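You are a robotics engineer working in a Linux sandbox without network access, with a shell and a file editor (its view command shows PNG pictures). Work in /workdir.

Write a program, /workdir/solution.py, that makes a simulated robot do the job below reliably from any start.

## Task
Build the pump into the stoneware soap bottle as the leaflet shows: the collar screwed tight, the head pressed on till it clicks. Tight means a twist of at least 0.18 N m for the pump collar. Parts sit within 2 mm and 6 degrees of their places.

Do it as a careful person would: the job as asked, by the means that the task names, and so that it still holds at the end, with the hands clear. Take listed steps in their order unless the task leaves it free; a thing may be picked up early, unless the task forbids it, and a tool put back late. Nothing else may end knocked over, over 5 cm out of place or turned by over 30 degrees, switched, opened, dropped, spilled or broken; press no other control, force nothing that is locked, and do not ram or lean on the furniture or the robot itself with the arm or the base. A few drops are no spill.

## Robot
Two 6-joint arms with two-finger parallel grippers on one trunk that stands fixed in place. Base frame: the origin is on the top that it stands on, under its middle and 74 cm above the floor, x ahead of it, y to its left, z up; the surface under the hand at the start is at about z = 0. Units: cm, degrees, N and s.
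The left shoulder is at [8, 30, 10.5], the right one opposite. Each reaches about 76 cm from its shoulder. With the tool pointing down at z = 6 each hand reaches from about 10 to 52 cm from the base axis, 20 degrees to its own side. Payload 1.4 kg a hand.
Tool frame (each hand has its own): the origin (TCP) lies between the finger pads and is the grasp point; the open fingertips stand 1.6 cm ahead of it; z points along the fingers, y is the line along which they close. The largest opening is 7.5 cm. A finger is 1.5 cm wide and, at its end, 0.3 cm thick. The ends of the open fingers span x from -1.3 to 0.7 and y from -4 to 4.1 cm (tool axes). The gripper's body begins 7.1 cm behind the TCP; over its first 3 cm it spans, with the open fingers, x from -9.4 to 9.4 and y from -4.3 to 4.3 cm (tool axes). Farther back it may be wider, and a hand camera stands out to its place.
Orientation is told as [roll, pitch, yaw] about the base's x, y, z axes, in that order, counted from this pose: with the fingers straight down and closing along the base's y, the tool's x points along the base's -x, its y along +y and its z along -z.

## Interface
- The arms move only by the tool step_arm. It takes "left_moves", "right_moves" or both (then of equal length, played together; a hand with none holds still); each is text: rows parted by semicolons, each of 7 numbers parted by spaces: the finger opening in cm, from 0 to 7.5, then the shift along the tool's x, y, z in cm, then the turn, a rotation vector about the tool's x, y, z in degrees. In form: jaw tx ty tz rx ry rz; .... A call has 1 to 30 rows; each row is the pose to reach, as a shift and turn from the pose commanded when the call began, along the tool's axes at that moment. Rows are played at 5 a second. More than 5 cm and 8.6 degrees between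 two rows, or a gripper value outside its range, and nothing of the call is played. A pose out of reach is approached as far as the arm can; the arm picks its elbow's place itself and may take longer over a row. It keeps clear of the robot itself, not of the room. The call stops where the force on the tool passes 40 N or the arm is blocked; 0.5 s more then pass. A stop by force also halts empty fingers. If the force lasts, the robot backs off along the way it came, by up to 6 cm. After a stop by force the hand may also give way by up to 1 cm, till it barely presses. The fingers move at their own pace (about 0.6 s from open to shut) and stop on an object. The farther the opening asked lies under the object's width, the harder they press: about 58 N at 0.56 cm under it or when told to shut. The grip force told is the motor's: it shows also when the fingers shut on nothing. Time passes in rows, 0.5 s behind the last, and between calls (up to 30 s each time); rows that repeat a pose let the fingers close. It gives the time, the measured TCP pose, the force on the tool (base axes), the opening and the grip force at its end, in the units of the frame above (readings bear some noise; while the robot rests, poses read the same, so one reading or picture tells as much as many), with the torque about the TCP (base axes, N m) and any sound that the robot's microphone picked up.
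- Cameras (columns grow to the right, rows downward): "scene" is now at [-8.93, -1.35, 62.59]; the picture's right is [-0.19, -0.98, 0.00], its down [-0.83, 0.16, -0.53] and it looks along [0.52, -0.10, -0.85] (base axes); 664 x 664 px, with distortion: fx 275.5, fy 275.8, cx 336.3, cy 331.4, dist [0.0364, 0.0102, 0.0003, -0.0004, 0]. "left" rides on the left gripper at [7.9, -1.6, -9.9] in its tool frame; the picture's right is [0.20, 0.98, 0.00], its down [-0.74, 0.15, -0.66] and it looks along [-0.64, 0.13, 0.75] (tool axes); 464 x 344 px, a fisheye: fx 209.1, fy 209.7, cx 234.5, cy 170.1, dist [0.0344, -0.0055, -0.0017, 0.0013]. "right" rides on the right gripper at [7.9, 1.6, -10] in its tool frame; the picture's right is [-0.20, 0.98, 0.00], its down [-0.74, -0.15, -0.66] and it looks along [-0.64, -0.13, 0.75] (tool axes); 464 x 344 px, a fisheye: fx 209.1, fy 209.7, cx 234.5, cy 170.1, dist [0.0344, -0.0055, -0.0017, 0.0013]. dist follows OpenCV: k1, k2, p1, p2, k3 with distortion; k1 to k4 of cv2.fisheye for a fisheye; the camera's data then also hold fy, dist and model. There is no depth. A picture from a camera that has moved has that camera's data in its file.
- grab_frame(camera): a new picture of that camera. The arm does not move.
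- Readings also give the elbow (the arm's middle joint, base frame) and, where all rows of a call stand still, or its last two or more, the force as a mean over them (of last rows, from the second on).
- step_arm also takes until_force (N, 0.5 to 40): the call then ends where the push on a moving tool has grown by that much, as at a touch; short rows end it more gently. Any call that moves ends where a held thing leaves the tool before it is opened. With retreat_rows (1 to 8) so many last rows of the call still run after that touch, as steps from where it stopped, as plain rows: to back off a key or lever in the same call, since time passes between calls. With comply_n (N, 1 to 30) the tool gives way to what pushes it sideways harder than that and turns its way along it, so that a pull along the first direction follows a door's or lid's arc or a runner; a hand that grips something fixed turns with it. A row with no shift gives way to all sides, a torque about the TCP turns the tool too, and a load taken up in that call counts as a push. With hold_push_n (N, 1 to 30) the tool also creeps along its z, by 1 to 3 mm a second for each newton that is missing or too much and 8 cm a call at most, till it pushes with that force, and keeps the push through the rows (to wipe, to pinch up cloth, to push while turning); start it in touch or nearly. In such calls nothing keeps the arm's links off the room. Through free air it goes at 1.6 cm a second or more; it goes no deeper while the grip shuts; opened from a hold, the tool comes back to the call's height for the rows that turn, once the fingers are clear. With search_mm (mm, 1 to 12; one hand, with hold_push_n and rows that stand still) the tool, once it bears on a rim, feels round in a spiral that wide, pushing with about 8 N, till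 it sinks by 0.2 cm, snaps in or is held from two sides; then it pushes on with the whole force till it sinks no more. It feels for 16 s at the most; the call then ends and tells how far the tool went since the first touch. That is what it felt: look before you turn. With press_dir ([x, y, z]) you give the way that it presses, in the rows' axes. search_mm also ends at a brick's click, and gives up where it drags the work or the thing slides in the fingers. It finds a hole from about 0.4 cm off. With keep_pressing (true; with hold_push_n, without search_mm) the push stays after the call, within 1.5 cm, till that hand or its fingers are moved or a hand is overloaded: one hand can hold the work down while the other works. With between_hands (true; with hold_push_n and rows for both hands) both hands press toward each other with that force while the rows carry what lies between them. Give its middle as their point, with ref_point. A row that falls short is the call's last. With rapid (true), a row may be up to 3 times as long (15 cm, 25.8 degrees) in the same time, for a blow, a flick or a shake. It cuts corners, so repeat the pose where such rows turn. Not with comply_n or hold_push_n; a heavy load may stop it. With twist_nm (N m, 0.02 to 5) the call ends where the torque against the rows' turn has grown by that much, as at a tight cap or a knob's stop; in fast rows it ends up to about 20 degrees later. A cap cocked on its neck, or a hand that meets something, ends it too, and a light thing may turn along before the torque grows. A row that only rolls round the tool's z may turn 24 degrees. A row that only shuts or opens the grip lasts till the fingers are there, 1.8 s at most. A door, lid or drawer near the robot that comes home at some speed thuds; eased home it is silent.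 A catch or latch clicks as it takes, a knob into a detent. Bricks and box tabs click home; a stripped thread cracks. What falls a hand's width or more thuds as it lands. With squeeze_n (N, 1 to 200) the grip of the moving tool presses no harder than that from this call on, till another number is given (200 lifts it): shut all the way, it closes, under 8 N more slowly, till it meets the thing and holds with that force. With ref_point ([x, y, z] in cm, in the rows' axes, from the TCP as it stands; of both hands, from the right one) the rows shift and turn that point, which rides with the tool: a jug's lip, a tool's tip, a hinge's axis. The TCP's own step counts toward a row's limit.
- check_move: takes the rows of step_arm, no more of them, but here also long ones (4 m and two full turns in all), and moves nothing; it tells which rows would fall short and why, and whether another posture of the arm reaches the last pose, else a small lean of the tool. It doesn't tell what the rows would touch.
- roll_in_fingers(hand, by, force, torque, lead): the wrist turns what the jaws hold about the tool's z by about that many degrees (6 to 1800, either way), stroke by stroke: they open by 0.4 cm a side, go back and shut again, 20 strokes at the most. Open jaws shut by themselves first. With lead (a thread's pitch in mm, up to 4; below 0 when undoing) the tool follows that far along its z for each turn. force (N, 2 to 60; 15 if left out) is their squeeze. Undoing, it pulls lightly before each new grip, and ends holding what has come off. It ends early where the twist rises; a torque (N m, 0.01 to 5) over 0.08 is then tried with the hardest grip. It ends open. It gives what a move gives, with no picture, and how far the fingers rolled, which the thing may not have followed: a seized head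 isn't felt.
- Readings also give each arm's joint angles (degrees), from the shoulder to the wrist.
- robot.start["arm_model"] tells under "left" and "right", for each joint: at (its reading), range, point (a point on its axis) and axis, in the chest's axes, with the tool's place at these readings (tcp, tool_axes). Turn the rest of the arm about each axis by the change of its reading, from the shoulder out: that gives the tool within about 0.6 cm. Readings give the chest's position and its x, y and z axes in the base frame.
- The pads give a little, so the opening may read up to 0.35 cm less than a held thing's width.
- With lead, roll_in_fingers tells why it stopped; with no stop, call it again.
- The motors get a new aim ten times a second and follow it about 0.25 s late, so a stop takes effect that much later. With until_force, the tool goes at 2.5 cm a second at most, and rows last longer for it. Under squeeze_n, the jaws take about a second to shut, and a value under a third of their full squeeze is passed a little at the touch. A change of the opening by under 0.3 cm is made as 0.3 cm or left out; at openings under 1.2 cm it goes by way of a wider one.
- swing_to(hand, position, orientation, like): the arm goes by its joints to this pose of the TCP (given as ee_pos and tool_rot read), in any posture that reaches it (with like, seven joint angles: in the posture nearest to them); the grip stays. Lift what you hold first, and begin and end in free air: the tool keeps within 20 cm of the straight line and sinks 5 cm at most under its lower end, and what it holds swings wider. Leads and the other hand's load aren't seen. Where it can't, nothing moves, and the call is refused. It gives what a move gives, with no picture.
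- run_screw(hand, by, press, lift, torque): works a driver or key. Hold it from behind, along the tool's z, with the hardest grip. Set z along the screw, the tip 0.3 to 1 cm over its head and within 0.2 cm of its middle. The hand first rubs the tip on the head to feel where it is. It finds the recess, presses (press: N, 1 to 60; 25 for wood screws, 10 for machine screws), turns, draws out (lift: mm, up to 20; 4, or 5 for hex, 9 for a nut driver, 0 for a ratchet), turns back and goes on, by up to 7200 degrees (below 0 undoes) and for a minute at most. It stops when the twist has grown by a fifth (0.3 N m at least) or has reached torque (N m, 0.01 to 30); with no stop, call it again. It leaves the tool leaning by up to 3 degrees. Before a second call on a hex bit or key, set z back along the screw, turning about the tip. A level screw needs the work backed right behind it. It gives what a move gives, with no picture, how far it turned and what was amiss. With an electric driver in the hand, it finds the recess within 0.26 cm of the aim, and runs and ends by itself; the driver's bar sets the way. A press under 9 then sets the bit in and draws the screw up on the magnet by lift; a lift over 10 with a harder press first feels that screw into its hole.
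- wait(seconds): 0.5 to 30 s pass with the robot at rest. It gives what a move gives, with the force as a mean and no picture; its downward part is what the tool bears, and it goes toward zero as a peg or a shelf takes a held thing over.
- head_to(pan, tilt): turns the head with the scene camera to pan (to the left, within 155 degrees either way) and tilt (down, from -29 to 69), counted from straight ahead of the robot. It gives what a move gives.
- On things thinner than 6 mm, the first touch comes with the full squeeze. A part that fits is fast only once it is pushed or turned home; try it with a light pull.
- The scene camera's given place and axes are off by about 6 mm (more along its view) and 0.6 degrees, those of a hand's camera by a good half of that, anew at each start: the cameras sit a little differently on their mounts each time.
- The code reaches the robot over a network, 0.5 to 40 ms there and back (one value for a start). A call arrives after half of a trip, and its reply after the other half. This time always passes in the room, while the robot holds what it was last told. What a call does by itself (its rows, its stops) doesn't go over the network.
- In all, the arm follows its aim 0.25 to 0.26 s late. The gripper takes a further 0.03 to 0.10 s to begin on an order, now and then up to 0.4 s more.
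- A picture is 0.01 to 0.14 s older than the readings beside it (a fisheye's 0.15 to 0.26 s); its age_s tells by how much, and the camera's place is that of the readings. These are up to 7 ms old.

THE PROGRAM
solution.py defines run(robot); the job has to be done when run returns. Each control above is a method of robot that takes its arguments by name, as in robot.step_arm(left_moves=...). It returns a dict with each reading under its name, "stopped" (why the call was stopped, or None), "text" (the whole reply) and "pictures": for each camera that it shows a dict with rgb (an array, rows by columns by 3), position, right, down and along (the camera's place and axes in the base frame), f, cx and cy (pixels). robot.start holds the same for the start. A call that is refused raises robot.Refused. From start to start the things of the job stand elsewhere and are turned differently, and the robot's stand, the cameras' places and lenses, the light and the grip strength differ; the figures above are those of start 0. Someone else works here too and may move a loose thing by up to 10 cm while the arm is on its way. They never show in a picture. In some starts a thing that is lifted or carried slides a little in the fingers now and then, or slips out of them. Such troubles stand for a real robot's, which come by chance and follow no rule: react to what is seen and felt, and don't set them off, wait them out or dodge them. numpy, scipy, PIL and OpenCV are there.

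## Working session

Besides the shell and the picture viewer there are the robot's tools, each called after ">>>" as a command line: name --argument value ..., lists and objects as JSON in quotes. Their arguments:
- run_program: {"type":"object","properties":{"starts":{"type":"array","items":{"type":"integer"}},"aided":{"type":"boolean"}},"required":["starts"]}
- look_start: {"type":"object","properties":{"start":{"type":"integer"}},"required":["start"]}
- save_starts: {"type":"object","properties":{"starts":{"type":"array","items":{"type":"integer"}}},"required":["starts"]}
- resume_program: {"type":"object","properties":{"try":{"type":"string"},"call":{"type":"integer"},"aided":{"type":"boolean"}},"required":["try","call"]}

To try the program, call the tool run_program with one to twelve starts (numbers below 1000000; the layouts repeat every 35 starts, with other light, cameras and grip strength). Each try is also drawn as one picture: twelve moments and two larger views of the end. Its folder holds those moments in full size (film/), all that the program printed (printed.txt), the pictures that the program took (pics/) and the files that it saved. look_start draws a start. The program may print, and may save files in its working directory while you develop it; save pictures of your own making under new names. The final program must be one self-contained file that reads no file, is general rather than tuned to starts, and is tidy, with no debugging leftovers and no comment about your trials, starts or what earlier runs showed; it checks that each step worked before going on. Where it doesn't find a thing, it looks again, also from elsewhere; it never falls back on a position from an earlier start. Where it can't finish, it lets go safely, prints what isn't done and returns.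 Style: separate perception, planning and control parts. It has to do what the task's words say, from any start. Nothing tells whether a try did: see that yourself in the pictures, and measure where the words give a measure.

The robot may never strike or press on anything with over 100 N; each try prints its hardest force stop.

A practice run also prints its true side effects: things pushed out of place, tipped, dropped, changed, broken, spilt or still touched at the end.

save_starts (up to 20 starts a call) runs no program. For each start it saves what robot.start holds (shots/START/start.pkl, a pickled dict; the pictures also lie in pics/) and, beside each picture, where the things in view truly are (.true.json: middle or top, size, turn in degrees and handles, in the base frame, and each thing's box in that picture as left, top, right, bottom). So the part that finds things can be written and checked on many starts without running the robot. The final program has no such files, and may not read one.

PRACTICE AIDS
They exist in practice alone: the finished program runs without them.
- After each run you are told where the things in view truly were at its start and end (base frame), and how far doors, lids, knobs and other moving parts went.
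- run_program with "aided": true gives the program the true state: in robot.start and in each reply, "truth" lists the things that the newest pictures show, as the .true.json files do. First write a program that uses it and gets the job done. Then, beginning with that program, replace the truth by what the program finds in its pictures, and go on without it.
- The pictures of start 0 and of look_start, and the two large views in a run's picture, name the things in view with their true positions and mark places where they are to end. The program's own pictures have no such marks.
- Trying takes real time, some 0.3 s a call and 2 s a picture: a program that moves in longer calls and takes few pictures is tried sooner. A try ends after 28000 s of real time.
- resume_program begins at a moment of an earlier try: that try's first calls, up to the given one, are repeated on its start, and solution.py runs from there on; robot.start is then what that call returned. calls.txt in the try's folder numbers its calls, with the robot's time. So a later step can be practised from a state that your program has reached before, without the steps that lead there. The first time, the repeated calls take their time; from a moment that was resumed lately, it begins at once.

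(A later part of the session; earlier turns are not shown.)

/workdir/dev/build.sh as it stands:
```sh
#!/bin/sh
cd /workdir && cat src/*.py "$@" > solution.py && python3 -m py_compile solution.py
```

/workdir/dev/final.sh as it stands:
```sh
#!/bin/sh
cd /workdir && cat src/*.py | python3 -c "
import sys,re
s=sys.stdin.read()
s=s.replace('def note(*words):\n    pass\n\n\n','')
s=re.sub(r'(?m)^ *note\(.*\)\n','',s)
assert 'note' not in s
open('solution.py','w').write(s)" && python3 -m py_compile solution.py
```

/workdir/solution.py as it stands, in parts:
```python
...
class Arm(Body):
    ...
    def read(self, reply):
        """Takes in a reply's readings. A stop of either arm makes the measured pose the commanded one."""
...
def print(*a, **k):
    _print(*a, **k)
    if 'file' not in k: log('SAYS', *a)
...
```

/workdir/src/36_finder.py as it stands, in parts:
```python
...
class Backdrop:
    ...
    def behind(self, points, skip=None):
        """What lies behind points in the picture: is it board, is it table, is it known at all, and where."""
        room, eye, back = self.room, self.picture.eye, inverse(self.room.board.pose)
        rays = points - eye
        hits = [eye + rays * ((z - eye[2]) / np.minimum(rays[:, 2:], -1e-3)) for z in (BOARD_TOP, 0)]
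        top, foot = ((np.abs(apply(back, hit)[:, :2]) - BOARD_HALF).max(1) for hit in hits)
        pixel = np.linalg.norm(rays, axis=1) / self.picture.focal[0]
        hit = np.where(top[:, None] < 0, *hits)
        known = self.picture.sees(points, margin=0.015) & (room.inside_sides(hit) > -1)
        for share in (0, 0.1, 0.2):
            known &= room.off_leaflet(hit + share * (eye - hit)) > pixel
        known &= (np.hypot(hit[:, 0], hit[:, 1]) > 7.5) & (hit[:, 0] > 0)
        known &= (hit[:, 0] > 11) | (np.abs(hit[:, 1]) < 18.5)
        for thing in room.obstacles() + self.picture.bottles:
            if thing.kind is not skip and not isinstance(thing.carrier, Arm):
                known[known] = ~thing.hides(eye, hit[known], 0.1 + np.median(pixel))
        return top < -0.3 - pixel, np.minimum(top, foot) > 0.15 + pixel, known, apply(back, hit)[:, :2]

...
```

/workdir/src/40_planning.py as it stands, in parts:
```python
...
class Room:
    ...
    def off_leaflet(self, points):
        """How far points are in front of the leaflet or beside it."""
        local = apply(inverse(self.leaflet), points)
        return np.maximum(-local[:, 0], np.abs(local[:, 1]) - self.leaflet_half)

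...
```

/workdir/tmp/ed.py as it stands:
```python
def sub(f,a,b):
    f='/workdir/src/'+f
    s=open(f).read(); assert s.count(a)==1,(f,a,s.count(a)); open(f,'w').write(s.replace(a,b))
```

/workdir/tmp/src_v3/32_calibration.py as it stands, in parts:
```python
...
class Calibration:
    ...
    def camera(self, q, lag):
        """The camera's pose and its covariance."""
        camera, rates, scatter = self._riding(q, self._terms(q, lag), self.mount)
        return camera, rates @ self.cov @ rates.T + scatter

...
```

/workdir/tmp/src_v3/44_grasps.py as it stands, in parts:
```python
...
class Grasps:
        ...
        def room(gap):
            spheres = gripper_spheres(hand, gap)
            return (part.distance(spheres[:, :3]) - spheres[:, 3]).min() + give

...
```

```bash
cd /workdir && cat src/40_planning.py src/42_survey.py; cat tmp/p3.py; grep -n "def newcomers" -A32 src/36_finder.py
```

```text
# ======================================================================================
# PLANNING 1: what is in the way, routes round it, and places to look from
# ======================================================================================


class Room:
    """All that is known to stand on the table."""

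    FLOOR_ALLOWANCE = 0.3  # the fingers may come this much nearer to what things rest on
    NEAR = np.array([[-28.0, -38.0], [24.0, 38.0]])  # corners, in the board's frame, of where parts are looked for
    FAR = np.array([[-28.0, -62.0], [42.0, 62.0]])  # and of where they are looked for if they are not there

    def __init__(self, board):
        self.board = board
        self.fixtures = [Thing(kind, board.pose @ pose([*at, BOARD_TOP]), spread(0, 0)) for kind, at in FIXTURES]
        self.things = {}
        self.built, self.steadied = ["bottle"], None
        self.leaflet, self.leaflet_half = board.pose @ pose([17.5, 0, 0], rot_y(20)), np.inf
        self.extent, self.sides = self.NEAR, np.array([-47.0, 47.0])  # other things may stand beyond these y

    def peg_seat(self, kind):
        return apply(self.board.pose, PEG_SEATS[kind])

    def expect_on_peg(self, kind):
        self.things[kind.name] = Thing(kind, pose(self.peg_seat(kind)))

    def obstacles(self, skip=()):
        return [thing for thing in (*self.fixtures, *self.things.values()) if thing not in skip]

    def floor(self, points):
        """Height of the board or the table under these points."""
        return BOARD_TOP * (np.abs(apply(inverse(self.board.pose), points)[..., :2]) < BOARD_HALF).all(-1)

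    def inside_sides(self, points):
        """How far points are within the part of the table that is free of other things."""
        return np.minimum(points[:, 1] - self.sides[0], self.sides[1] - points[:, 1])

    def off_leaflet(self, points):
        """How far points are in front of the leaflet or beside it."""
        local = apply(inverse(self.leaflet), points)
        return np.maximum(-local[:, 0], np.abs(local[:, 1]) - self.leaflet_half)

    def clearance(self, spheres, skip=()):
        centres, radii = spheres[:, :3], spheres[:, 3]
        gaps = np.minimum(centres[:, 2], self.board.distance(centres)) + self.FLOOR_ALLOWANCE * (radii < 1.5)
        gaps = np.minimum(gaps, self.off_leaflet(centres))
        gaps = np.minimum(gaps, np.hypot(centres[:, 0], centres[:, 1]) - 5.5)
        gaps = np.minimum(gaps, np.maximum(self.inside_sides(centres), centres[:, 2] - 28))
        foot = np.hypot(centres[:, 0] - 6, np.abs(centres[:, 1]) - 30)
        gaps = np.minimum(gaps, np.maximum(foot - 7.5, centres[:, 2] - 15))
        least = (gaps - radii).min()
        for thing in self.obstacles(skip):
            middle = apply(thing.pose, thing.kind.middle)
            near = np.linalg.norm(centres - middle, axis=1) - radii - thing.kind.radius < min(least, 4)
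            if near.any():
                least = min(least, (thing.distance(centres[near]) - radii[near]).min())
        return min(least, 4)


def spheres_apart(a, b):
    return (cdist(a[:, :3], b[:, :3]) - a[:, 3:] - b[:, 3]).min()


class Planner:
    """Finds postures and routes. Joint angles here are true ones, not readings."""

    def __init__(self, room, arms):
        self.room, self.arms = room, arms
        self.random = np.random.default_rng(0)
        self.parked = {hand: arm.figure(self.rest(hand), 7.5) for hand, arm in arms.items()}

    def margin(self, hand, q):
        """Degrees to the nearest end of a joint's range."""
        return -99.0 if q is None else joint_margin(q - self.arms[hand].calibration.values[12:18])

    def joints(self, hand, tool, margin=2.0):
        q = backward(hand, inverse(self.arms[hand].base) @ tool)
        return q if self.margin(hand, q) >= margin else None

    def clearance(self, hand, q, gap=None, skip=(), others=None, loaded=True):
        """The least distance of an arm from anything; others are figures in place of the other arm."""
        arm = self.arms[hand]
        figure = arm.figure(q, gap, loaded)
        least = min(self.room.clearance(figure.spheres, (arm.held, *skip)),
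                    spheres_apart(figure.spheres[:-len(figure.links)], figure.upper_arm[:-1]))
        for other in [self.arms[OTHER[hand]].standing] if others is None else others:
            if least > 0:
                least = min(least, spheres_apart(figure.spheres, np.vstack([other.spheres, other.upper_arm])) - 0.8)
        return least

    def crowding(self, hand, q):
        """A cost for coming near anything with more than the fingertips, or near where the other arm parks."""
        arm = self.arms[hand]
        spheres = Figure(hand, arm.base, q, 3).spheres
        return (max(0, 1.8 - self.room.clearance(spheres[spheres[:, 3] > 0.7], [arm.held]))
                + 2 * max(0, 5 - spheres_apart(spheres, self.parked[OTHER[hand]].spheres)))

    def route(self, hand, goal, need=2.0):
        """Joint angles to pass on the way to goal, or None. Near its ends a route may be as tight as they are."""
        start = self.arms[hand].angles

        def lowest(q):
            spheres = self.arms[hand].figure(q).spheres
            return (spheres[:, 2] - spheres[:, 3]).min()

        ends = np.array([start, goal])
        tight = np.array([min(self.clearance(hand, end), need) - 0.25 for end in ends])
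        low = np.array([lowest(end) - 0.5 for end in ends])

        def roomy(q):
            away = sweep(q - ends)
            return (lowest(q) >= min(3.2 * need, *(low + 0.12 * away))
                    and self.clearance(hand, q) >= min(need, *(tight + 0.06 * away)))

        def open_way(a, b):
            shares = np.linspace(0, 1, int(sweep(b - a) / 2.0) + 3)[1:-1]
            return all(roomy(a + share * (b - a)) for share in self.random.permutation(shares))

        if open_way(start, goal):
            return [goal]
        trees = [[start]], [[goal]]
        for attempt in range(400):
            share = np.clip(self.random.uniform(-0.3, 1.3), 0, 1)
            scatter = self.random.uniform(0.2, 1) * min(28, 7 + attempt / 5)
            via = start + (goal - start) * share + scatter * (self.random.normal(size=6) - [0, 0.8, 0.8, 0, 0, 0])
            if self.margin(hand, via) < 3 or via[2] < STRETCHED or not roomy(via):
                continue
            ways = []
            for tree in trees:
                near = [tree[0], *sorted(tree[1:], key=lambda way: np.abs(way[-1] - via).sum())[:2]]
                way = next((way + [via] for way in near if open_way(way[-1], via)), None)
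                if way:
                    tree.append(way)
                    ways.append(way)
            if len(ways) == 2:
                return ways[0][1:] + ways[1][-2::-1]
        return None

    def _posture_looking(self, hand, eye, target):
        """A random posture with the camera at eye and the target in the free part of its picture."""
        mount = self.arms[hand].calibration.mount
        ray = mount[:3, :3] @ rot_y(self.random.uniform(-28, 28)) @ rot_x(self.random.uniform(8, 28)) @ UP
        sight = unit(target - eye)
        turn = rot(sight * self.random.uniform(-180, 180)) @ rot_between(ray, sight)
        return self.joints(hand, pose(eye - turn @ mount[:3, 3], turn), 4)

    def lookouts(self, hand, target, distances, elevations, need=1.5, count=25, tries=1500, avoid=None):
        """Up to count postures, each with its camera's place, that look at a target. They keep
        clear of the other arm: as it stands, or else in all the figures given."""
        found = []
        for _ in range(tries):
            way = rot_z(self.random.uniform(-180, 180)) @ rot_y(-self.random.uniform(*elevations))
            eye = target + way[:, 0] * self.random.uniform(*distances)
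            q = self._posture_looking(hand, eye, target)
            if q is not None and q[2] > STRETCHED and self.clearance(hand, q, others=avoid) >= need:
                found.append((q, eye))
                if len(found) == count:
                    break
        return found

    def view(self, hand, q, points, screens=()):
        """Which points the camera of a hand in this posture would show."""
        figure = self.arms[hand].figure(q)
        camera = figure.tool @ self.arms[hand].calibration.mount
        rays = unit(apply(inverse(camera), points))
        seen = (np.abs(rays[:, 1]) < 0.66) & (rays[:, 2] > 0.55)
        for screen in (figure, *screens):
            seen &= ~screen.hides(camera[:3, 3], points)
        return seen

    def post(self, hand, mouth, tall, figures, berth):
        """A posture from which a hand watches, from the side, how the other one (in these figures)
        brings a part that tall to the mouth; or None. If it can, it keeps berth away from that one."""
        worker = self.arms[OTHER[hand]]
        ring = mouth + np.array([rot_z(turn)[:, 0] * 0.9 + UP * z for turn in range(0, 360, 45)
                                 for z in (-0.5, 0, 0.6, 0.6 * tall)])
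        own = unit(((figures[-1].tool @ worker.calibration.mount)[:3, 3] - mouth) * [1, 1, 0])

        def worth(spot):
            q, eye = spot
            sight, spheres = unit(eye - mouth), self.arms[hand].figure(q).spheres
            apart = min(spheres_apart(spheres, figure.spheres) for figure in figures)
            return ((0.2 + abs(np.cross(own, sight)[2])) * (1 - sight[2] ** 2) / max(11, np.linalg.norm(eye - mouth))
                    * self.view(hand, q, ring, figures[-1:]).mean() ** 3 * min(1, apart / berth) ** 4
                    / (1 + sweep(q - self.arms[hand].angles) / 400))

        target = mouth + UP * tall / 4
        spots = self.lookouts(hand, target, (9 + tall / 2, 15 + tall / 2), (10, 45), 2.2, 30, 2500, figures)
        spots += self.lookouts(hand, target, (15, 26), (10, 60), 2.2, 31 - len(spots), 1500, figures)
        return max(spots, key=worth)[0] if spots else None

    @staticmethod
    def rest(hand):
        return backward(hand, pose([27, 31 * SIDE[hand], 19], tool_axes(-12 * SIDE[hand], 22)))


INNER_STRIP, OUTER_STRIP = ((-22, 18), (-8, 29)), ((-18, 38), (27, 58))  # along the board's depth, and outwards


def survey_postures(planner, hand, strip, count):
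    """Postures from which a hand's camera shows a strip on its side of the table from several directions."""
    room, arm = planner.room, planner.arms[hand]
    grid = np.stack(np.meshgrid(np.arange(*strip[0], 3.0), SIDE[hand] * np.arange(*strip[1], 3.0), [1.5]), -1)
    spots = apply(room.board.pose, grid.reshape(-1, 3))
    options = []
    for _ in range(10):
        for spot in planner.random.permutation(spots)[:14]:
            for q, eye in planner.lookouts(hand, spot, (19, 28), (45, 85), need=3.5, count=1, tries=25):
                figure = arm.figure(q, 1.0)
                if figure.tool[2, 3] < 9:
                    continue
                rays = (spots - eye) @ (figure.tool @ arm.calibration.mount)[:3, :3]
                seen = (np.abs(unit(rays)[:, 1]) < 0.66) & (unit(rays)[:, 2] > 0.55) & ~figure.hides(eye, spots)
                for thing in room.obstacles():
                    seen &= ~thing.hides(eye, spots + UP)
                options.append((q, seen * np.minimum(1, (eye[2] * 24 / (rays ** 2).sum(1))), unit(eye - spots)))
        if len(options) > 70:
            break
    chosen, covered = [], np.zeros(len(spots))

    def gain(option):
        novelty = np.min([np.ones(len(spots))] + [np.maximum(np.linalg.norm(option[2] - old[2], axis=1) / 0.5,
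                                                             old[1] == 0) for old in chosen], axis=0)
        return option[1] * novelty

    while options and len(chosen) < count:
        best = options.pop(int(np.argmax([gain(option) @ np.exp(-covered) for option in options])))
        covered += gain(best)
        chosen.append(best)
    order = [arm.angles]
    while chosen:
        order.append(chosen.pop(int(np.argmin([np.abs(option[0] - order[-1]).max() for option in chosen])))[0])
    return order[1:]

def run(robot):
    try:
        state, name = ('063_start3024/state_45', 'head') if robot.start['time_s'] > 1000 else ('063_start3027/state_44', 'piston')
        job = restore(robot, '/workdir/runs/%s.pkl' % state); room = job.room
        room.extent, room.sides, room.leaflet_half = Room.NEAR, np.array([-47., 47.]), np.inf
        job.overview = job.overviews[0]
        for arm in job.arms.values():
            arm.command = None; arm.read(robot.start); arm.jaw = min(arm.gap, 7.5)
        for t in robot.start.get('truth', []): Dev.truth[t['name']] = dict(t, call=0)
        for step in STEPS:
            if step.name == name: break
            part = room.things[step.name]; part.ride(room.things['bottle'])
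            part.home = part.seat = pose(UP * (COLLAR_TIGHT if step.kind is COLLAR else step.seat)); part.play = spread([0.05, 0.05, 0.04], [0.3, 0.3, 0])
            room.built.append(step.name); job.to_do.remove(step.name)
        del room.things[name]
        Job.ATTEMPTS = 3
        job.build(step)
    except Exception:
        log(traceback.format_exc()); _print(traceback.format_exc()[-700:])
    finally:
        log('sides', room.sides, room.leaflet_half)
        for n in KINDS: log('END', rel(n))
        dump()
331:    def newcomers(self, kind, picture, earlier):
332-        """The places where something has turned up since an earlier picture of the same view, the plainest first."""
333-        points = Backdrop.grid(self.room, 0.2, 0.4)
334-        now, before = (tone(each.sample(picture.project(points))).astype(np.float32) for each in (picture, earlier))
335-        known = self.backdrop(picture).behind(points.reshape(-1, 3), kind)[2].reshape(points.shape[:2])
336-        known &= earlier.sees(points)
337-        signs = np.minimum(standing_out(now), standing_out(now - before))
338-        signs = cv2.GaussianBlur(np.clip(signs - 0.06, 0, 0.3) * known, (0, 0), 2.5) * self._credit(points) ** 3
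339-        for _ in range(4):
340-            peak = np.unravel_index(signs.argmax(), signs.shape)
341-            note("newcomer", kind.name, points[peak], signs[peak])
342-            if signs[peak] > 0.025:
343-                yield points[peak]
344-            signs[np.linalg.norm((points - points[peak])[..., :2], axis=-1) < 3.5] = 0
345-
346-    def find(self, kind, pictures, least=0.33, near=None):
347-        """Looks for a thing in these pictures; tells whether a match at least so good was found."""
348-        best = Match(0, 0, None)
349-        rival = {COLLAR: HEAD, HEAD: COLLAR}.get(kind)
350-        for place, views in self._places(kind, pictures, near):
351-            match = self.matches(kind, place, views)[0] if views else best
352-            match = match._replace(fit=match.fit * (self._credit(place) if near is None else 1))
353-            if match.fit > max(least, best.fit) and (rival is None or rival.name in self.room.things
354-                                                     or self.matches(rival, place, views)[0].score < match.score):
355-                best = match
356-            if best.fit > 0.6:
357-                break
358-        note("found", kind.name, best)
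359-        if best.pose is not None:
360-            self.room.things.setdefault(kind.name, Thing(kind, best.pose)).pose = best.pose
361-        return best.pose is not None
362-
363-    def _skin(self, thing):
```

```bash
cd /workdir && python3 - <<'E'
import sys; sys.path.insert(0,'tmp')
from ed import sub
sub('40_planning.py', '''    def clearance(self, spheres, skip=()):
''', '''    def past_leaflet(self, eye, points):
        """By how much the lines of sight to points on the table clear the leaflet."""
        return np.min([self.off_leaflet(points + share * (eye - points)) for share in (0, 0.1, 0.2)], 0)

    def clearance(self, spheres, skip=()):
''')
sub('40_planning.py', '''        seen = (np.abs(rays[:, 1]) < 0.66) & (rays[:, 2] > 0.55)
        for screen''', '''        seen = (np.abs(rays[:, 1]) < 0.66) & (rays[:, 2] > 0.55) & (self.room.past_leaflet(camera[:3, 3], points) > 0)
        for screen''')
sub('36_finder.py', '''        for share in (0, 0.1, 0.2):
            known &= room.off_leaflet(hit + share * (eye - hit)) > pixel
''', '''        known &= (room.past_leaflet(eye, hit) > pixel) & (np.hypot(hit[:, 0] - 6, np.abs(hit[:, 1]) - 30) < REACH)
''')
E
sed -n 85,97p src/31_kinds.py; grep -n "REACH\|STRETCHED =" src/*.py; sed -n 1,40p src/10_geometry.py
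```

```text
                                   for z, x0, x1, y0, y1 in sections])
                            for side in (1, -1) for sections in (FINGER_TIP, FINGER_ROOT)], black_borders, 0.3)


def peg(radius, height):
    return Kind("peg", [tube([0, 0, 0], [0, 0, height], radius)], wood_borders)


LEAFLET_HALF = 21.0  # of its width
BLOCK = Kind("block", [loft((0, -2, 2, -2, 2), (3.6, -2, 2, -2, 2))], wood_borders)
PEG_SEATS = {GASKET: (-5.5, 7.5, 2.12), BALL: (-6.0, -8.0, 2.95)}  # on the board, as are the fixtures' places
FIXTURES = [(BLOCK, (6, 13)), (peg(1.12, 0.9), PEG_SEATS[GASKET][:2]), (peg(0.6, 1.15), PEG_SEATS[BALL][:2]),
            (peg(0.42, 0.82), (-4.5, 14)), (peg(0.42, 0.6), (5.5, -14))]
src/10_geometry.py:129:STRETCHED = -48  # the elbow opens further than this only where it has to
src/36_finder.py:150:        known &= (room.past_leaflet(eye, hit) > pixel) & (np.hypot(hit[:, 0] - 6, np.abs(hit[:, 1]) - 30) < REACH)
"""Builds the pump into the soap bottle: gasket, barrel, ball, spring, piston, collar and head.

Perception fits known shapes to the edges in the pictures, and learns from the work board how each
arm differs from its readings. Planning chooses grips, routes and places to look from. Control moves
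the arms, one hand working while the other one watches. The job checks each step before the next.
Lengths are in cm and angles in degrees.
"""

import copy
import itertools
from collections import defaultdict, namedtuple

import cv2
import numpy as np
from scipy.linalg import block_diag
from scipy.spatial import ConvexHull
from scipy.spatial.distance import cdist
from scipy.spatial.transform import Rotation

# ======================================================================================
# GEOMETRY: rigid poses (4 x 4 matrices) and the kinematics of the arms
# ======================================================================================

RAD = np.pi / 180
UP = np.array([0.0, 0.0, 1.0])
SIDE = {"left": 1, "right": -1}
OTHER = {"left": "right", "right": "left"}


def unit(v):
    v = np.asarray(v, float)
    return v / (np.linalg.norm(v, axis=-1, keepdims=True) + 1e-12)


def rot(vector):
    """Rotation matrix of a rotation vector in degrees."""
    return cv2.Rodrigues(np.asarray(vector, float) * RAD)[0]


def rotvec(matrix):
```

```bash
cd /workdir && python3 - <<'E'
import sys; sys.path.insert(0,'tmp')
from ed import sub
sub('10_geometry.py', '''STRETCHED = -48  #''', '''REACH = 66  # over the table, from an arm's foot
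STRETCHED = -48  #''')
E
sed -n 118,135p src/10_geometry.py; sh dev/build.sh dev/harness.py && echo built
```

```text
    """The twist that moves pose b to pose a."""
    return np.r_[a[:3, 3] - b[:3, 3], rotvec(a[:3, :3] @ b[:3, :3].T)]


def twists_about(axes, points, origin):
    """Twists at origin (as columns) of turns by one degree about these lines."""
    return np.hstack([np.cross(axes, origin - points) * RAD, axes]).T


JOINT_LOW = np.array([-148.0, -88, -66, -88, -88, -118])  # short of a straight elbow, which could flip over
JOINT_HIGH = np.array([148.0, 118, 85, 88, 88, 118])
REACH = 66  # over the table, from an arm's foot
STRETCHED = -48  # the elbow opens further than this only where it has to
TOOL_DOWN = np.diag([-1.0, 1.0, -1.0])
FLANGE_TO_TOOL = np.array([[0.0, 0, 1], [0, 1, 0], [-1, 0, 0]])
UPPER_ARM, FOREARM, WRIST = 26.4, np.array([24.5, 0, 6.0]), 7.4
WRIST_TO_TCP = np.array([4.4, 0, 16.63])

built
```

>>> run_program --starts '[2016,2017,2018,2019,2020,2021,2022,2023]' --aided true

```text
start 2016: the program ran to its end; ended at 951 s after 662 calls; force stops 0; side effects: none; picture: runs/065_start2016/film.png
truly, at the start (base frame, cm): stoneware bottle middle [35.8, -5.2, 6.4], turned 74.0 degrees; neck gasket middle [26.7, 6.4, 2.3], turned -90.0 degrees; pump barrel middle [44.1, -6.9, 2.2], turned -48.0 degrees; valve ball middle [26.2, -9.1, 2.9], turned -90.0 degrees; pump spring middle [45.3, 0.1, 2.3], turned 113.0 degrees; pump piston middle [32.3, 7.6, 3.0], turned 157.0 degrees; pump collar middle [45.4, -15.8, 2.7], turned 178.0 degrees; pump head middle [16.4, -16.2, 1.4], turned -87.0 degrees; salts carton middle [54.5, 55.5, 1.0], turned -175.0 degrees; blue work board middle [32.2, -1.2, 2.4], turned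 -90.0 degrees; soap pump leaflet middle [65.2, -7.8, 13.3], turned -89.0 degrees; lavender soap middle [54.0, 63.5, 1.1], turned 175.0 degrees; nail brush middle [66.0, 55.5, 1.1], turned 170.0 degrees; gift box leaflet middle [35.1, 70.0, 13.3], turned 90.0 degrees; balm tin middle [65.5, 63.5, 1.0], turned 90.0 degrees
truly, at the end (base frame, cm): stoneware bottle middle [35.9, -5.1, 6.4], turned 72.0 degrees; pump piston middle [35.9, -5.0, 13.4], turned 81.0 degrees; pump collar middle [35.9, -5.1, 11.9], turned 160.0 degrees; pump head middle [35.5, -3.5, 15.3], turned -165.0 degrees; blue work board middle [32.2, -1.1, 2.4], turned -90.0 degrees; salts carton middle [54.5, 55.5, 1.0], turned -175.0 degrees; gift box leaflet middle [35.1, 70.0, 13.3], turned 90.0 degrees
the barrel has slipped out of the fingers
The pump is built.

start 2017: the program ran to its end; ended at 931 s after 630 calls; force stops 0; side effects: none; picture: runs/065_start2017/film.png
truly, at the start (base frame, cm): stoneware bottle middle [30.7, 8.3, 6.4], turned 115.0 degrees; neck gasket middle [21.2, 12.0, 2.3], turned -87.0 degrees; pump barrel middle [39.8, -2.9, 2.2], turned -121.0 degrees; valve ball middle [21.6, -3.5, 2.9], turned -87.0 degrees; pump spring middle [42.6, -7.2, 1.1], turned -127.0 degrees; pump piston middle [22.4, 1.7, 3.0], turned -100.0 degrees; pump collar middle [41.6, -12.7, 2.7], turned 7.0 degrees; pump head middle [33.3, -19.7, 1.1], turned -82.0 degrees; blue work board middle [27.1, 4.8, 2.4], turned -87.0 degrees; soap pump leaflet middle [58.7, 4.0, 13.3], turned -88.0 degrees; salts carton middle [49.5, 65.5, 1.0], turned -175.0 degrees; nail brush middle [61.0, 65.5, 1.1], turned 170.0 degrees
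truly, at the end (base frame, cm): stoneware bottle middle [30.9, 8.3, 6.4], turned 112.0 degrees; pump piston middle [30.9, 8.3, 13.4], turned -81.0 degrees; pump collar middle [30.9, 8.3, 11.9], turned 96.0 degrees; pump head middle [29.8, 9.4, 15.3], turned -135.0 degrees; blue work board middle [27.1, 4.8, 2.4], turned -87.0 degrees; soap pump leaflet middle [58.7, 4.0, 13.3], turned -88.0 degrees; salts carton middle [49.5, 65.5, 1.0], turned -175.0 degrees
The pump is built.

start 2018: the program ran to its end; ended at 964 s after 635 calls; force stops 0; side effects: none; picture: runs/065_start2018/film.png
truly, at the start (base frame, cm): stoneware bottle middle [40.8, 10.2, 6.4], turned 60.0 degrees; neck gasket middle [27.8, 11.4, 2.3], turned -90.0 degrees; pump barrel middle [44.4, -6.5, 2.2], turned 28.0 degrees; valve ball middle [27.3, -4.1, 2.9], turned -90.0 degrees; pump spring middle [19.7, 15.5, 2.3], turned -170.0 degrees; pump piston middle [28.9, 0.0, 3.0], turned -118.0 degrees; pump collar middle [42.2, -19.1, 1.9], turned 4.0 degrees; pump head middle [33.6, -14.0, 2.3], turned 92.0 degrees; blue work board middle [33.3, 3.9, 2.4], turned -90.0 degrees; soap pump leaflet middle [62.9, 6.8, 13.3], turned -87.0 degrees; salts carton middle [54.5, 65.5, 1.0], turned -175.0 degrees
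truly, at the end (base frame, cm): stoneware bottle middle [40.8, 10.1, 6.4], turned 55.0 degrees; pump piston middle [40.8, 10.1, 13.4], turned -154.0 degrees; pump collar middle [40.8, 10.1, 11.9], turned 74.0 degrees; pump head middle [42.1, 9.3, 15.3], turned 59.0 degrees; blue work board middle [33.3, 3.9, 2.4], turned -90.0 degrees; soap pump leaflet middle [62.9, 6.8, 13.3], turned -87.0 degrees
the head is not where it was seen
The pump is built.

start 2019: the program ran to its end; ended at 1060 s after 693 calls; force stops 0; side effects: none; picture: runs/065_start2019/film.png
truly, at the start (base frame, cm): stoneware bottle middle [36.7, 2.7, 6.4], turned -1.0 degrees; neck gasket middle [27.5, 4.5, 2.3], turned -90.0 degrees; pump barrel middle [11.7, -3.9, 1.0], turned 64.0 degrees; valve ball middle [27.0, -11.0, 2.9], turned -90.0 degrees; pump spring middle [34.4, 15.7, 2.3], turned 64.0 degrees; pump piston middle [33.1, -10.7, 3.0], turned -91.0 degrees; pump collar middle [26.3, -26.0, 1.8], turned 10.0 degrees; pump head middle [44.4, -5.9, 2.3], turned 75.0 degrees; blue work board middle [33.0, -3.0, 2.4], turned -90.0 degrees; salts carton middle [54.5, 55.5, 1.0], turned -175.0 degrees; soap pump leaflet middle [63.3, 2.3, 13.3], turned -89.0 degrees; lavender soap middle [54.0, 63.5, 1.1], turned 175.0 degrees; nail brush middle [66.0, 55.5, 1.1], turned 170.0 degrees; gift box leaflet middle [35.1, 70.0, 13.3], turned 90.0 degrees; upper deck middle [18.5, 65.0, 1.0], turned -90.0 degrees; boat funnel middle [9.5, 58.5, 2.2], turned -90.0 degrees
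truly, at the end (base frame, cm): stoneware bottle middle [36.8, 2.8, 6.4], turned -3.0 degrees; pump piston middle [36.7, 2.7, 13.4], turned -72.0 degrees; pump collar middle [36.8, 2.8, 11.9], turned 137.0 degrees; pump head middle [36.3, 4.2, 15.4], turned -164.0 degrees; blue work board middle [33.0, -3.0, 2.4], turned -90.0 degrees; upper deck middle [18.5, 65.0, 1.0], turned -90.0 degrees; salts carton middle [54.5, 55.5, 1.0], turned -175.0 degrees; gift box leaflet middle [35.1, 70.0, 13.3], turned 90.0 degrees; lavender soap middle [54.0, 63.5, 1.1], turned 175.0 degrees
The pump is built.

start 2020: the program ran to its end; ended at 935 s after 625 calls; force stops 0; side effects: none; picture: runs/065_start2020/film.png
truly, at the start (base frame, cm): stoneware bottle middle [34.6, 4.0, 6.4], turned -89.0 degrees; neck gasket middle [28.0, 11.5, 2.3], turned -89.0 degrees; pump barrel middle [26.5, 2.8, 2.2], turned -91.0 degrees; valve ball middle [27.7, -4.0, 2.9], turned -89.0 degrees; pump spring middle [43.6, -0.1, 2.3], turned -73.0 degrees; pump piston middle [38.8, 12.5, 3.0], turned -150.0 degrees; pump collar middle [46.7, 7.6, 2.7], turned -85.0 degrees; pump head middle [35.5, -17.2, 1.1], turned 111.0 degrees; blue work board middle [33.6, 4.0, 2.4], turned -89.0 degrees; soap pump leaflet middle [63.5, 8.3, 13.3], turned -89.0 degrees; salts carton middle [54.5, 60.5, 1.0], turned -175.0 degrees; nail brush middle [66.0, 60.5, 1.1], turned 170.0 degrees; lavender soap middle [54.0, 68.5, 1.1], turned 175.0 degrees
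truly, at the end (base frame, cm): stoneware bottle middle [34.6, 4.1, 6.4], turned -92.0 degrees; pump piston middle [34.6, 4.1, 13.4], turned -132.0 degrees; pump collar middle [34.6, 4.1, 11.9], turned 150.0 degrees; pump head middle [36.2, 3.8, 15.3], turned 78.0 degrees; blue work board middle [33.6, 4.0, 2.4], turned -89.0 degrees; upper deck middle [18.5, 70.0, 1.0], turned -90.0 degrees; salts carton middle [54.5, 60.5, 1.0], turned -175.0 degrees; soap pump leaflet middle [63.5, 8.3, 13.3], turned -89.0 degrees
The pump is built.

start 2021: the program ran to its end; ended at 966 s after 629 calls; force stops 0; side effects: none; picture: runs/065_start2021/film.png
truly, at the start (base frame, cm): stoneware bottle middle [35.7, 4.3, 6.4], turned -89.0 degrees; neck gasket middle [22.3, 8.5, 2.3], turned -92.0 degrees; pump barrel middle [38.6, 12.1, 2.2], turned 133.0 degrees; pump spring middle [41.1, 0.9, 2.3], turned -61.0 degrees; pump piston middle [30.2, -6.5, 3.0], turned -171.0 degrees; pump collar middle [14.6, -9.7, 2.7], turned -56.0 degrees; pump head middle [18.3, -0.3, 2.3], turned -45.0 degrees; blue work board middle [27.6, 0.8, 2.4], turned -92.0 degrees; salts carton middle [49.5, 60.5, 1.0], turned -175.0 degrees; soap pump leaflet middle [60.5, 0.3, 13.3], turned -94.0 degrees; nail brush middle [61.0, 60.5, 1.1], turned 170.0 degrees; lavender soap middle [49.0, 68.5, 1.1], turned 175.0 degrees
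truly, at the end (base frame, cm): stoneware bottle middle [35.7, 4.3, 6.4], turned -92.0 degrees; pump piston middle [35.7, 4.2, 13.4], turned -153.0 degrees; pump collar middle [35.7, 4.3, 11.9], turned 6.0 degrees; pump head middle [34.2, 4.7, 15.3], turned -106.0 degrees; blue work board middle [27.6, 0.8, 2.4], turned -92.0 degrees; salts carton middle [49.5, 60.5, 1.0], turned -175.0 degrees; upper deck middle [13.5, 70.0, 1.0], turned -90.0 degrees
The pump is built.

start 2022: the program ran to its end; ended at 882 s after 581 calls; force stops 0; side effects: none; picture: runs/065_start2022/film.png
truly, at the start (base frame, cm): stoneware bottle middle [38.2, -10.7, 6.4], turned 167.0 degrees; neck gasket middle [26.3, -2.5, 2.3], turned -93.0 degrees; pump barrel middle [20.1, -4.3, 2.3], turned 57.0 degrees; valve ball middle [25.0, -18.0, 2.9], turned -93.0 degrees; pump spring middle [40.8, -1.7, 2.3], turned -131.0 degrees; pump piston middle [31.5, -9.9, 3.0], turned 24.0 degrees; pump collar middle [21.0, 7.2, 2.7], turned -20.0 degrees; pump head middle [29.7, -26.8, 2.3], turned 3.0 degrees; soap pump leaflet middle [61.4, -18.3, 13.3], turned -91.0 degrees; blue work board middle [31.4, -10.3, 2.4], turned -93.0 degrees; salts carton middle [54.5, 45.5, 1.0], turned -175.0 degrees; lavender soap middle [54.0, 53.5, 1.1], turned 175.0 degrees; gift box leaflet middle [35.1, 60.0, 13.3], turned 90.0 degrees; upper deck middle [18.5, 55.0, 1.0], turned -90.0 degrees; balm tin middle [65.5, 53.5, 1.0], turned 90.0 degrees; teal gift box inner wall middle [61.0, 62.9, 0.2], turned to -0.0 degrees (shut 90.0, open 0.0)
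truly, at the end (base frame, cm): stoneware bottle middle [38.4, -10.7, 6.4], turned 163.0 degrees; pump piston middle [38.5, -10.7, 13.4], turned 162.0 degrees; pump collar middle [38.4, -10.7, 11.9], turned 172.0 degrees; pump head middle [36.9, -10.6, 15.4], turned -92.0 degrees; blue work board middle [31.4, -10.3, 2.4], turned -93.0 degrees; gift box leaflet middle [35.1, 60.0, 13.3], turned 90.0 degrees; salts carton middle [54.5, 45.5, 1.0], turned -175.0 degrees; soap pump leaflet middle [61.4, -18.3, 13.3], turned -91.0 degrees; lavender soap middle [54.0, 53.5, 1.1], turned 175.0 degrees
truly, parts that move: teal gift box inner wall turns from 90 (shut) to 0 (open) degrees: -0 at the start, -0 to -0 on the way, -0 at the end
The pump is built.

start 2023: the program ran to its end; ended at 945 s after 639 calls; force stops 0; side effects: none; picture: runs/065_start2023/film.png
truly, at the start (base frame, cm): stoneware bottle middle [37.7, 3.6, 6.4], turned -97.0 degrees; neck gasket middle [27.1, 11.5, 2.3], turned -83.0 degrees; pump barrel middle [25.4, 25.7, 1.5], turned 66.0 degrees; valve ball middle [28.5, -4.0, 2.9], turned -83.0 degrees; pump spring middle [16.9, 16.8, 1.1], turned 67.0 degrees; pump piston middle [31.2, -1.3, 3.0], turned 147.0 degrees; pump collar middle [46.4, 10.9, 2.7], turned 174.0 degrees; pump head middle [38.6, -8.6, 2.3], turned 123.0 degrees; blue work board middle [33.5, 4.7, 2.4], turned -83.0 degrees; soap pump leaflet middle [62.4, 4.9, 13.3], turned -94.0 degrees; salts carton middle [54.5, 60.5, 1.0], turned -175.0 degrees; nail brush middle [66.0, 60.5, 1.1], turned 170.0 degrees; lavender soap middle [54.0, 68.5, 1.1], turned 175.0 degrees
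truly, at the end (base frame, cm): stoneware bottle middle [37.6, 3.7, 6.4], turned -100.0 degrees; pump piston middle [37.6, 3.7, 13.4], turned 134.0 degrees; pump collar middle [37.6, 3.7, 11.9], turned -150.0 degrees; pump head middle [39.1, 3.3, 15.3], turned 75.0 degrees; blue work board middle [33.5, 4.7, 2.4], turned -83.0 degrees; upper deck middle [18.5, 70.0, 1.0], turned -90.0 degrees; soap pump leaflet middle [62.4, 4.9, 13.3], turned -94.0 degrees; salts carton middle [54.5, 60.5, 1.0], turned -175.0 degrees
The pump is built.
```

```bash
cd /workdir; cat dev/sum.sh; sh dev/sum.sh 065 | cut -c1-220 | head -90
```

```text
#!/bin/sh
# one line a run: dips by part, sayings, real time
for d in /workdir/runs/$1*; do
  printf "%s dips" ${d##*_}; for p in spring piston collar head; do printf " %s" $(grep -c "dipped $p" $d/log.txt); done
  printf " gates %s twist %s " $(grep -c "] gate" $d/log.txt) $(grep "tighten turn" $d/log.txt | tail -1 | sed 's/.*twist \([^ ]*\) holder \([^ ]*\).*/\1\/\2/')
  grep "END TRUE \(gasket\|ball\|spring\|collar\|head\)" $d/log.txt | sed 's/.*origin \[ *[^ ]* *[^ ]* *\([^] ]*\) *\].*/\1/' | tr '\n' ' '
  grep -c "snap" $d/log.txt | tr '\n' ' '; tail -1 $d/log.txt | sed 's/.*real/real/; s/ cpu.*//'
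done
start2016 dips 1 1 1 1 gates 23 twist 0.503/-0.456 10.46 7.6 8.3 9.23 13. 1 real 1609 s
start2017 dips 1 1 1 1 gates 22 twist 0.446/-0.384 10.46 7.6 8.3 9.23 13. 1 real 1558 s
start2018 dips 1 1 1 1 gates 22 twist 0.441/-0.338 10.46 7.6 8.3 9.23 13. 1 real 1685 s
start2019 dips 1 1 1 1 gates 23 twist 0.459/-0.461 10.46 7.6 8.3 9.23 13.1 1 real 1726 s
start2020 dips 1 1 1 1 gates 25 twist 0.454/-0.377 10.46 7.6 8.3 9.23 13. 1 real 1545 s
start2021 dips 1 1 1 1 gates 22 twist 0.538/-0.412 10.46 7.6 8.3 9.23 13. 1 real 1695 s
start2022 dips 1 1 1 1 gates 19 twist 0.458/-0.375 10.46 7.6 8.3 9.23 13.1 1 real 1476 s
start2023 dips 1 1 1 1 gates 24 twist 0.439/-0.431 10.46 7.6 8.3 9.23 13. 1 real 1547 s
```

```bash
cd /workdir && sh dev/final.sh && awk 'length>120' solution.py; wc -l solution.py; python3 -m pyflakes solution.py 2>&1 | head; python3 - <<'E'
import re,ast
s=open('/workdir/solution.py').read()
t=ast.parse(s)
names=set()
for n in ast.walk(t):
    if isinstance(n,(ast.FunctionDef,ast.ClassDef)): names.add(n.name)
for n in t.body:
    if isinstance(n,ast.Assign):
        for x in ast.walk(n.targets[0]):
            if isinstance(x,ast.Name): names.add(x.id)
print([n for n in names if len(re.findall(r'\b'+n+r'\b',s))<2])
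print(re.findall(r'open\(|truth|pickle|import \w+',s))
E
cp solution.py tmp/final_v4.py; rm -rf tmp/src_v4; cp -r src tmp/src_v4
```

```text
3317 solution.py
python3.13: No module named pyflakes
[]
['import copy', 'import itertools', 'import defaultdict', 'import cv2', 'import numpy', 'import block_diag', 'import ConvexHull', 'import cdist', 'import Rotation']
```

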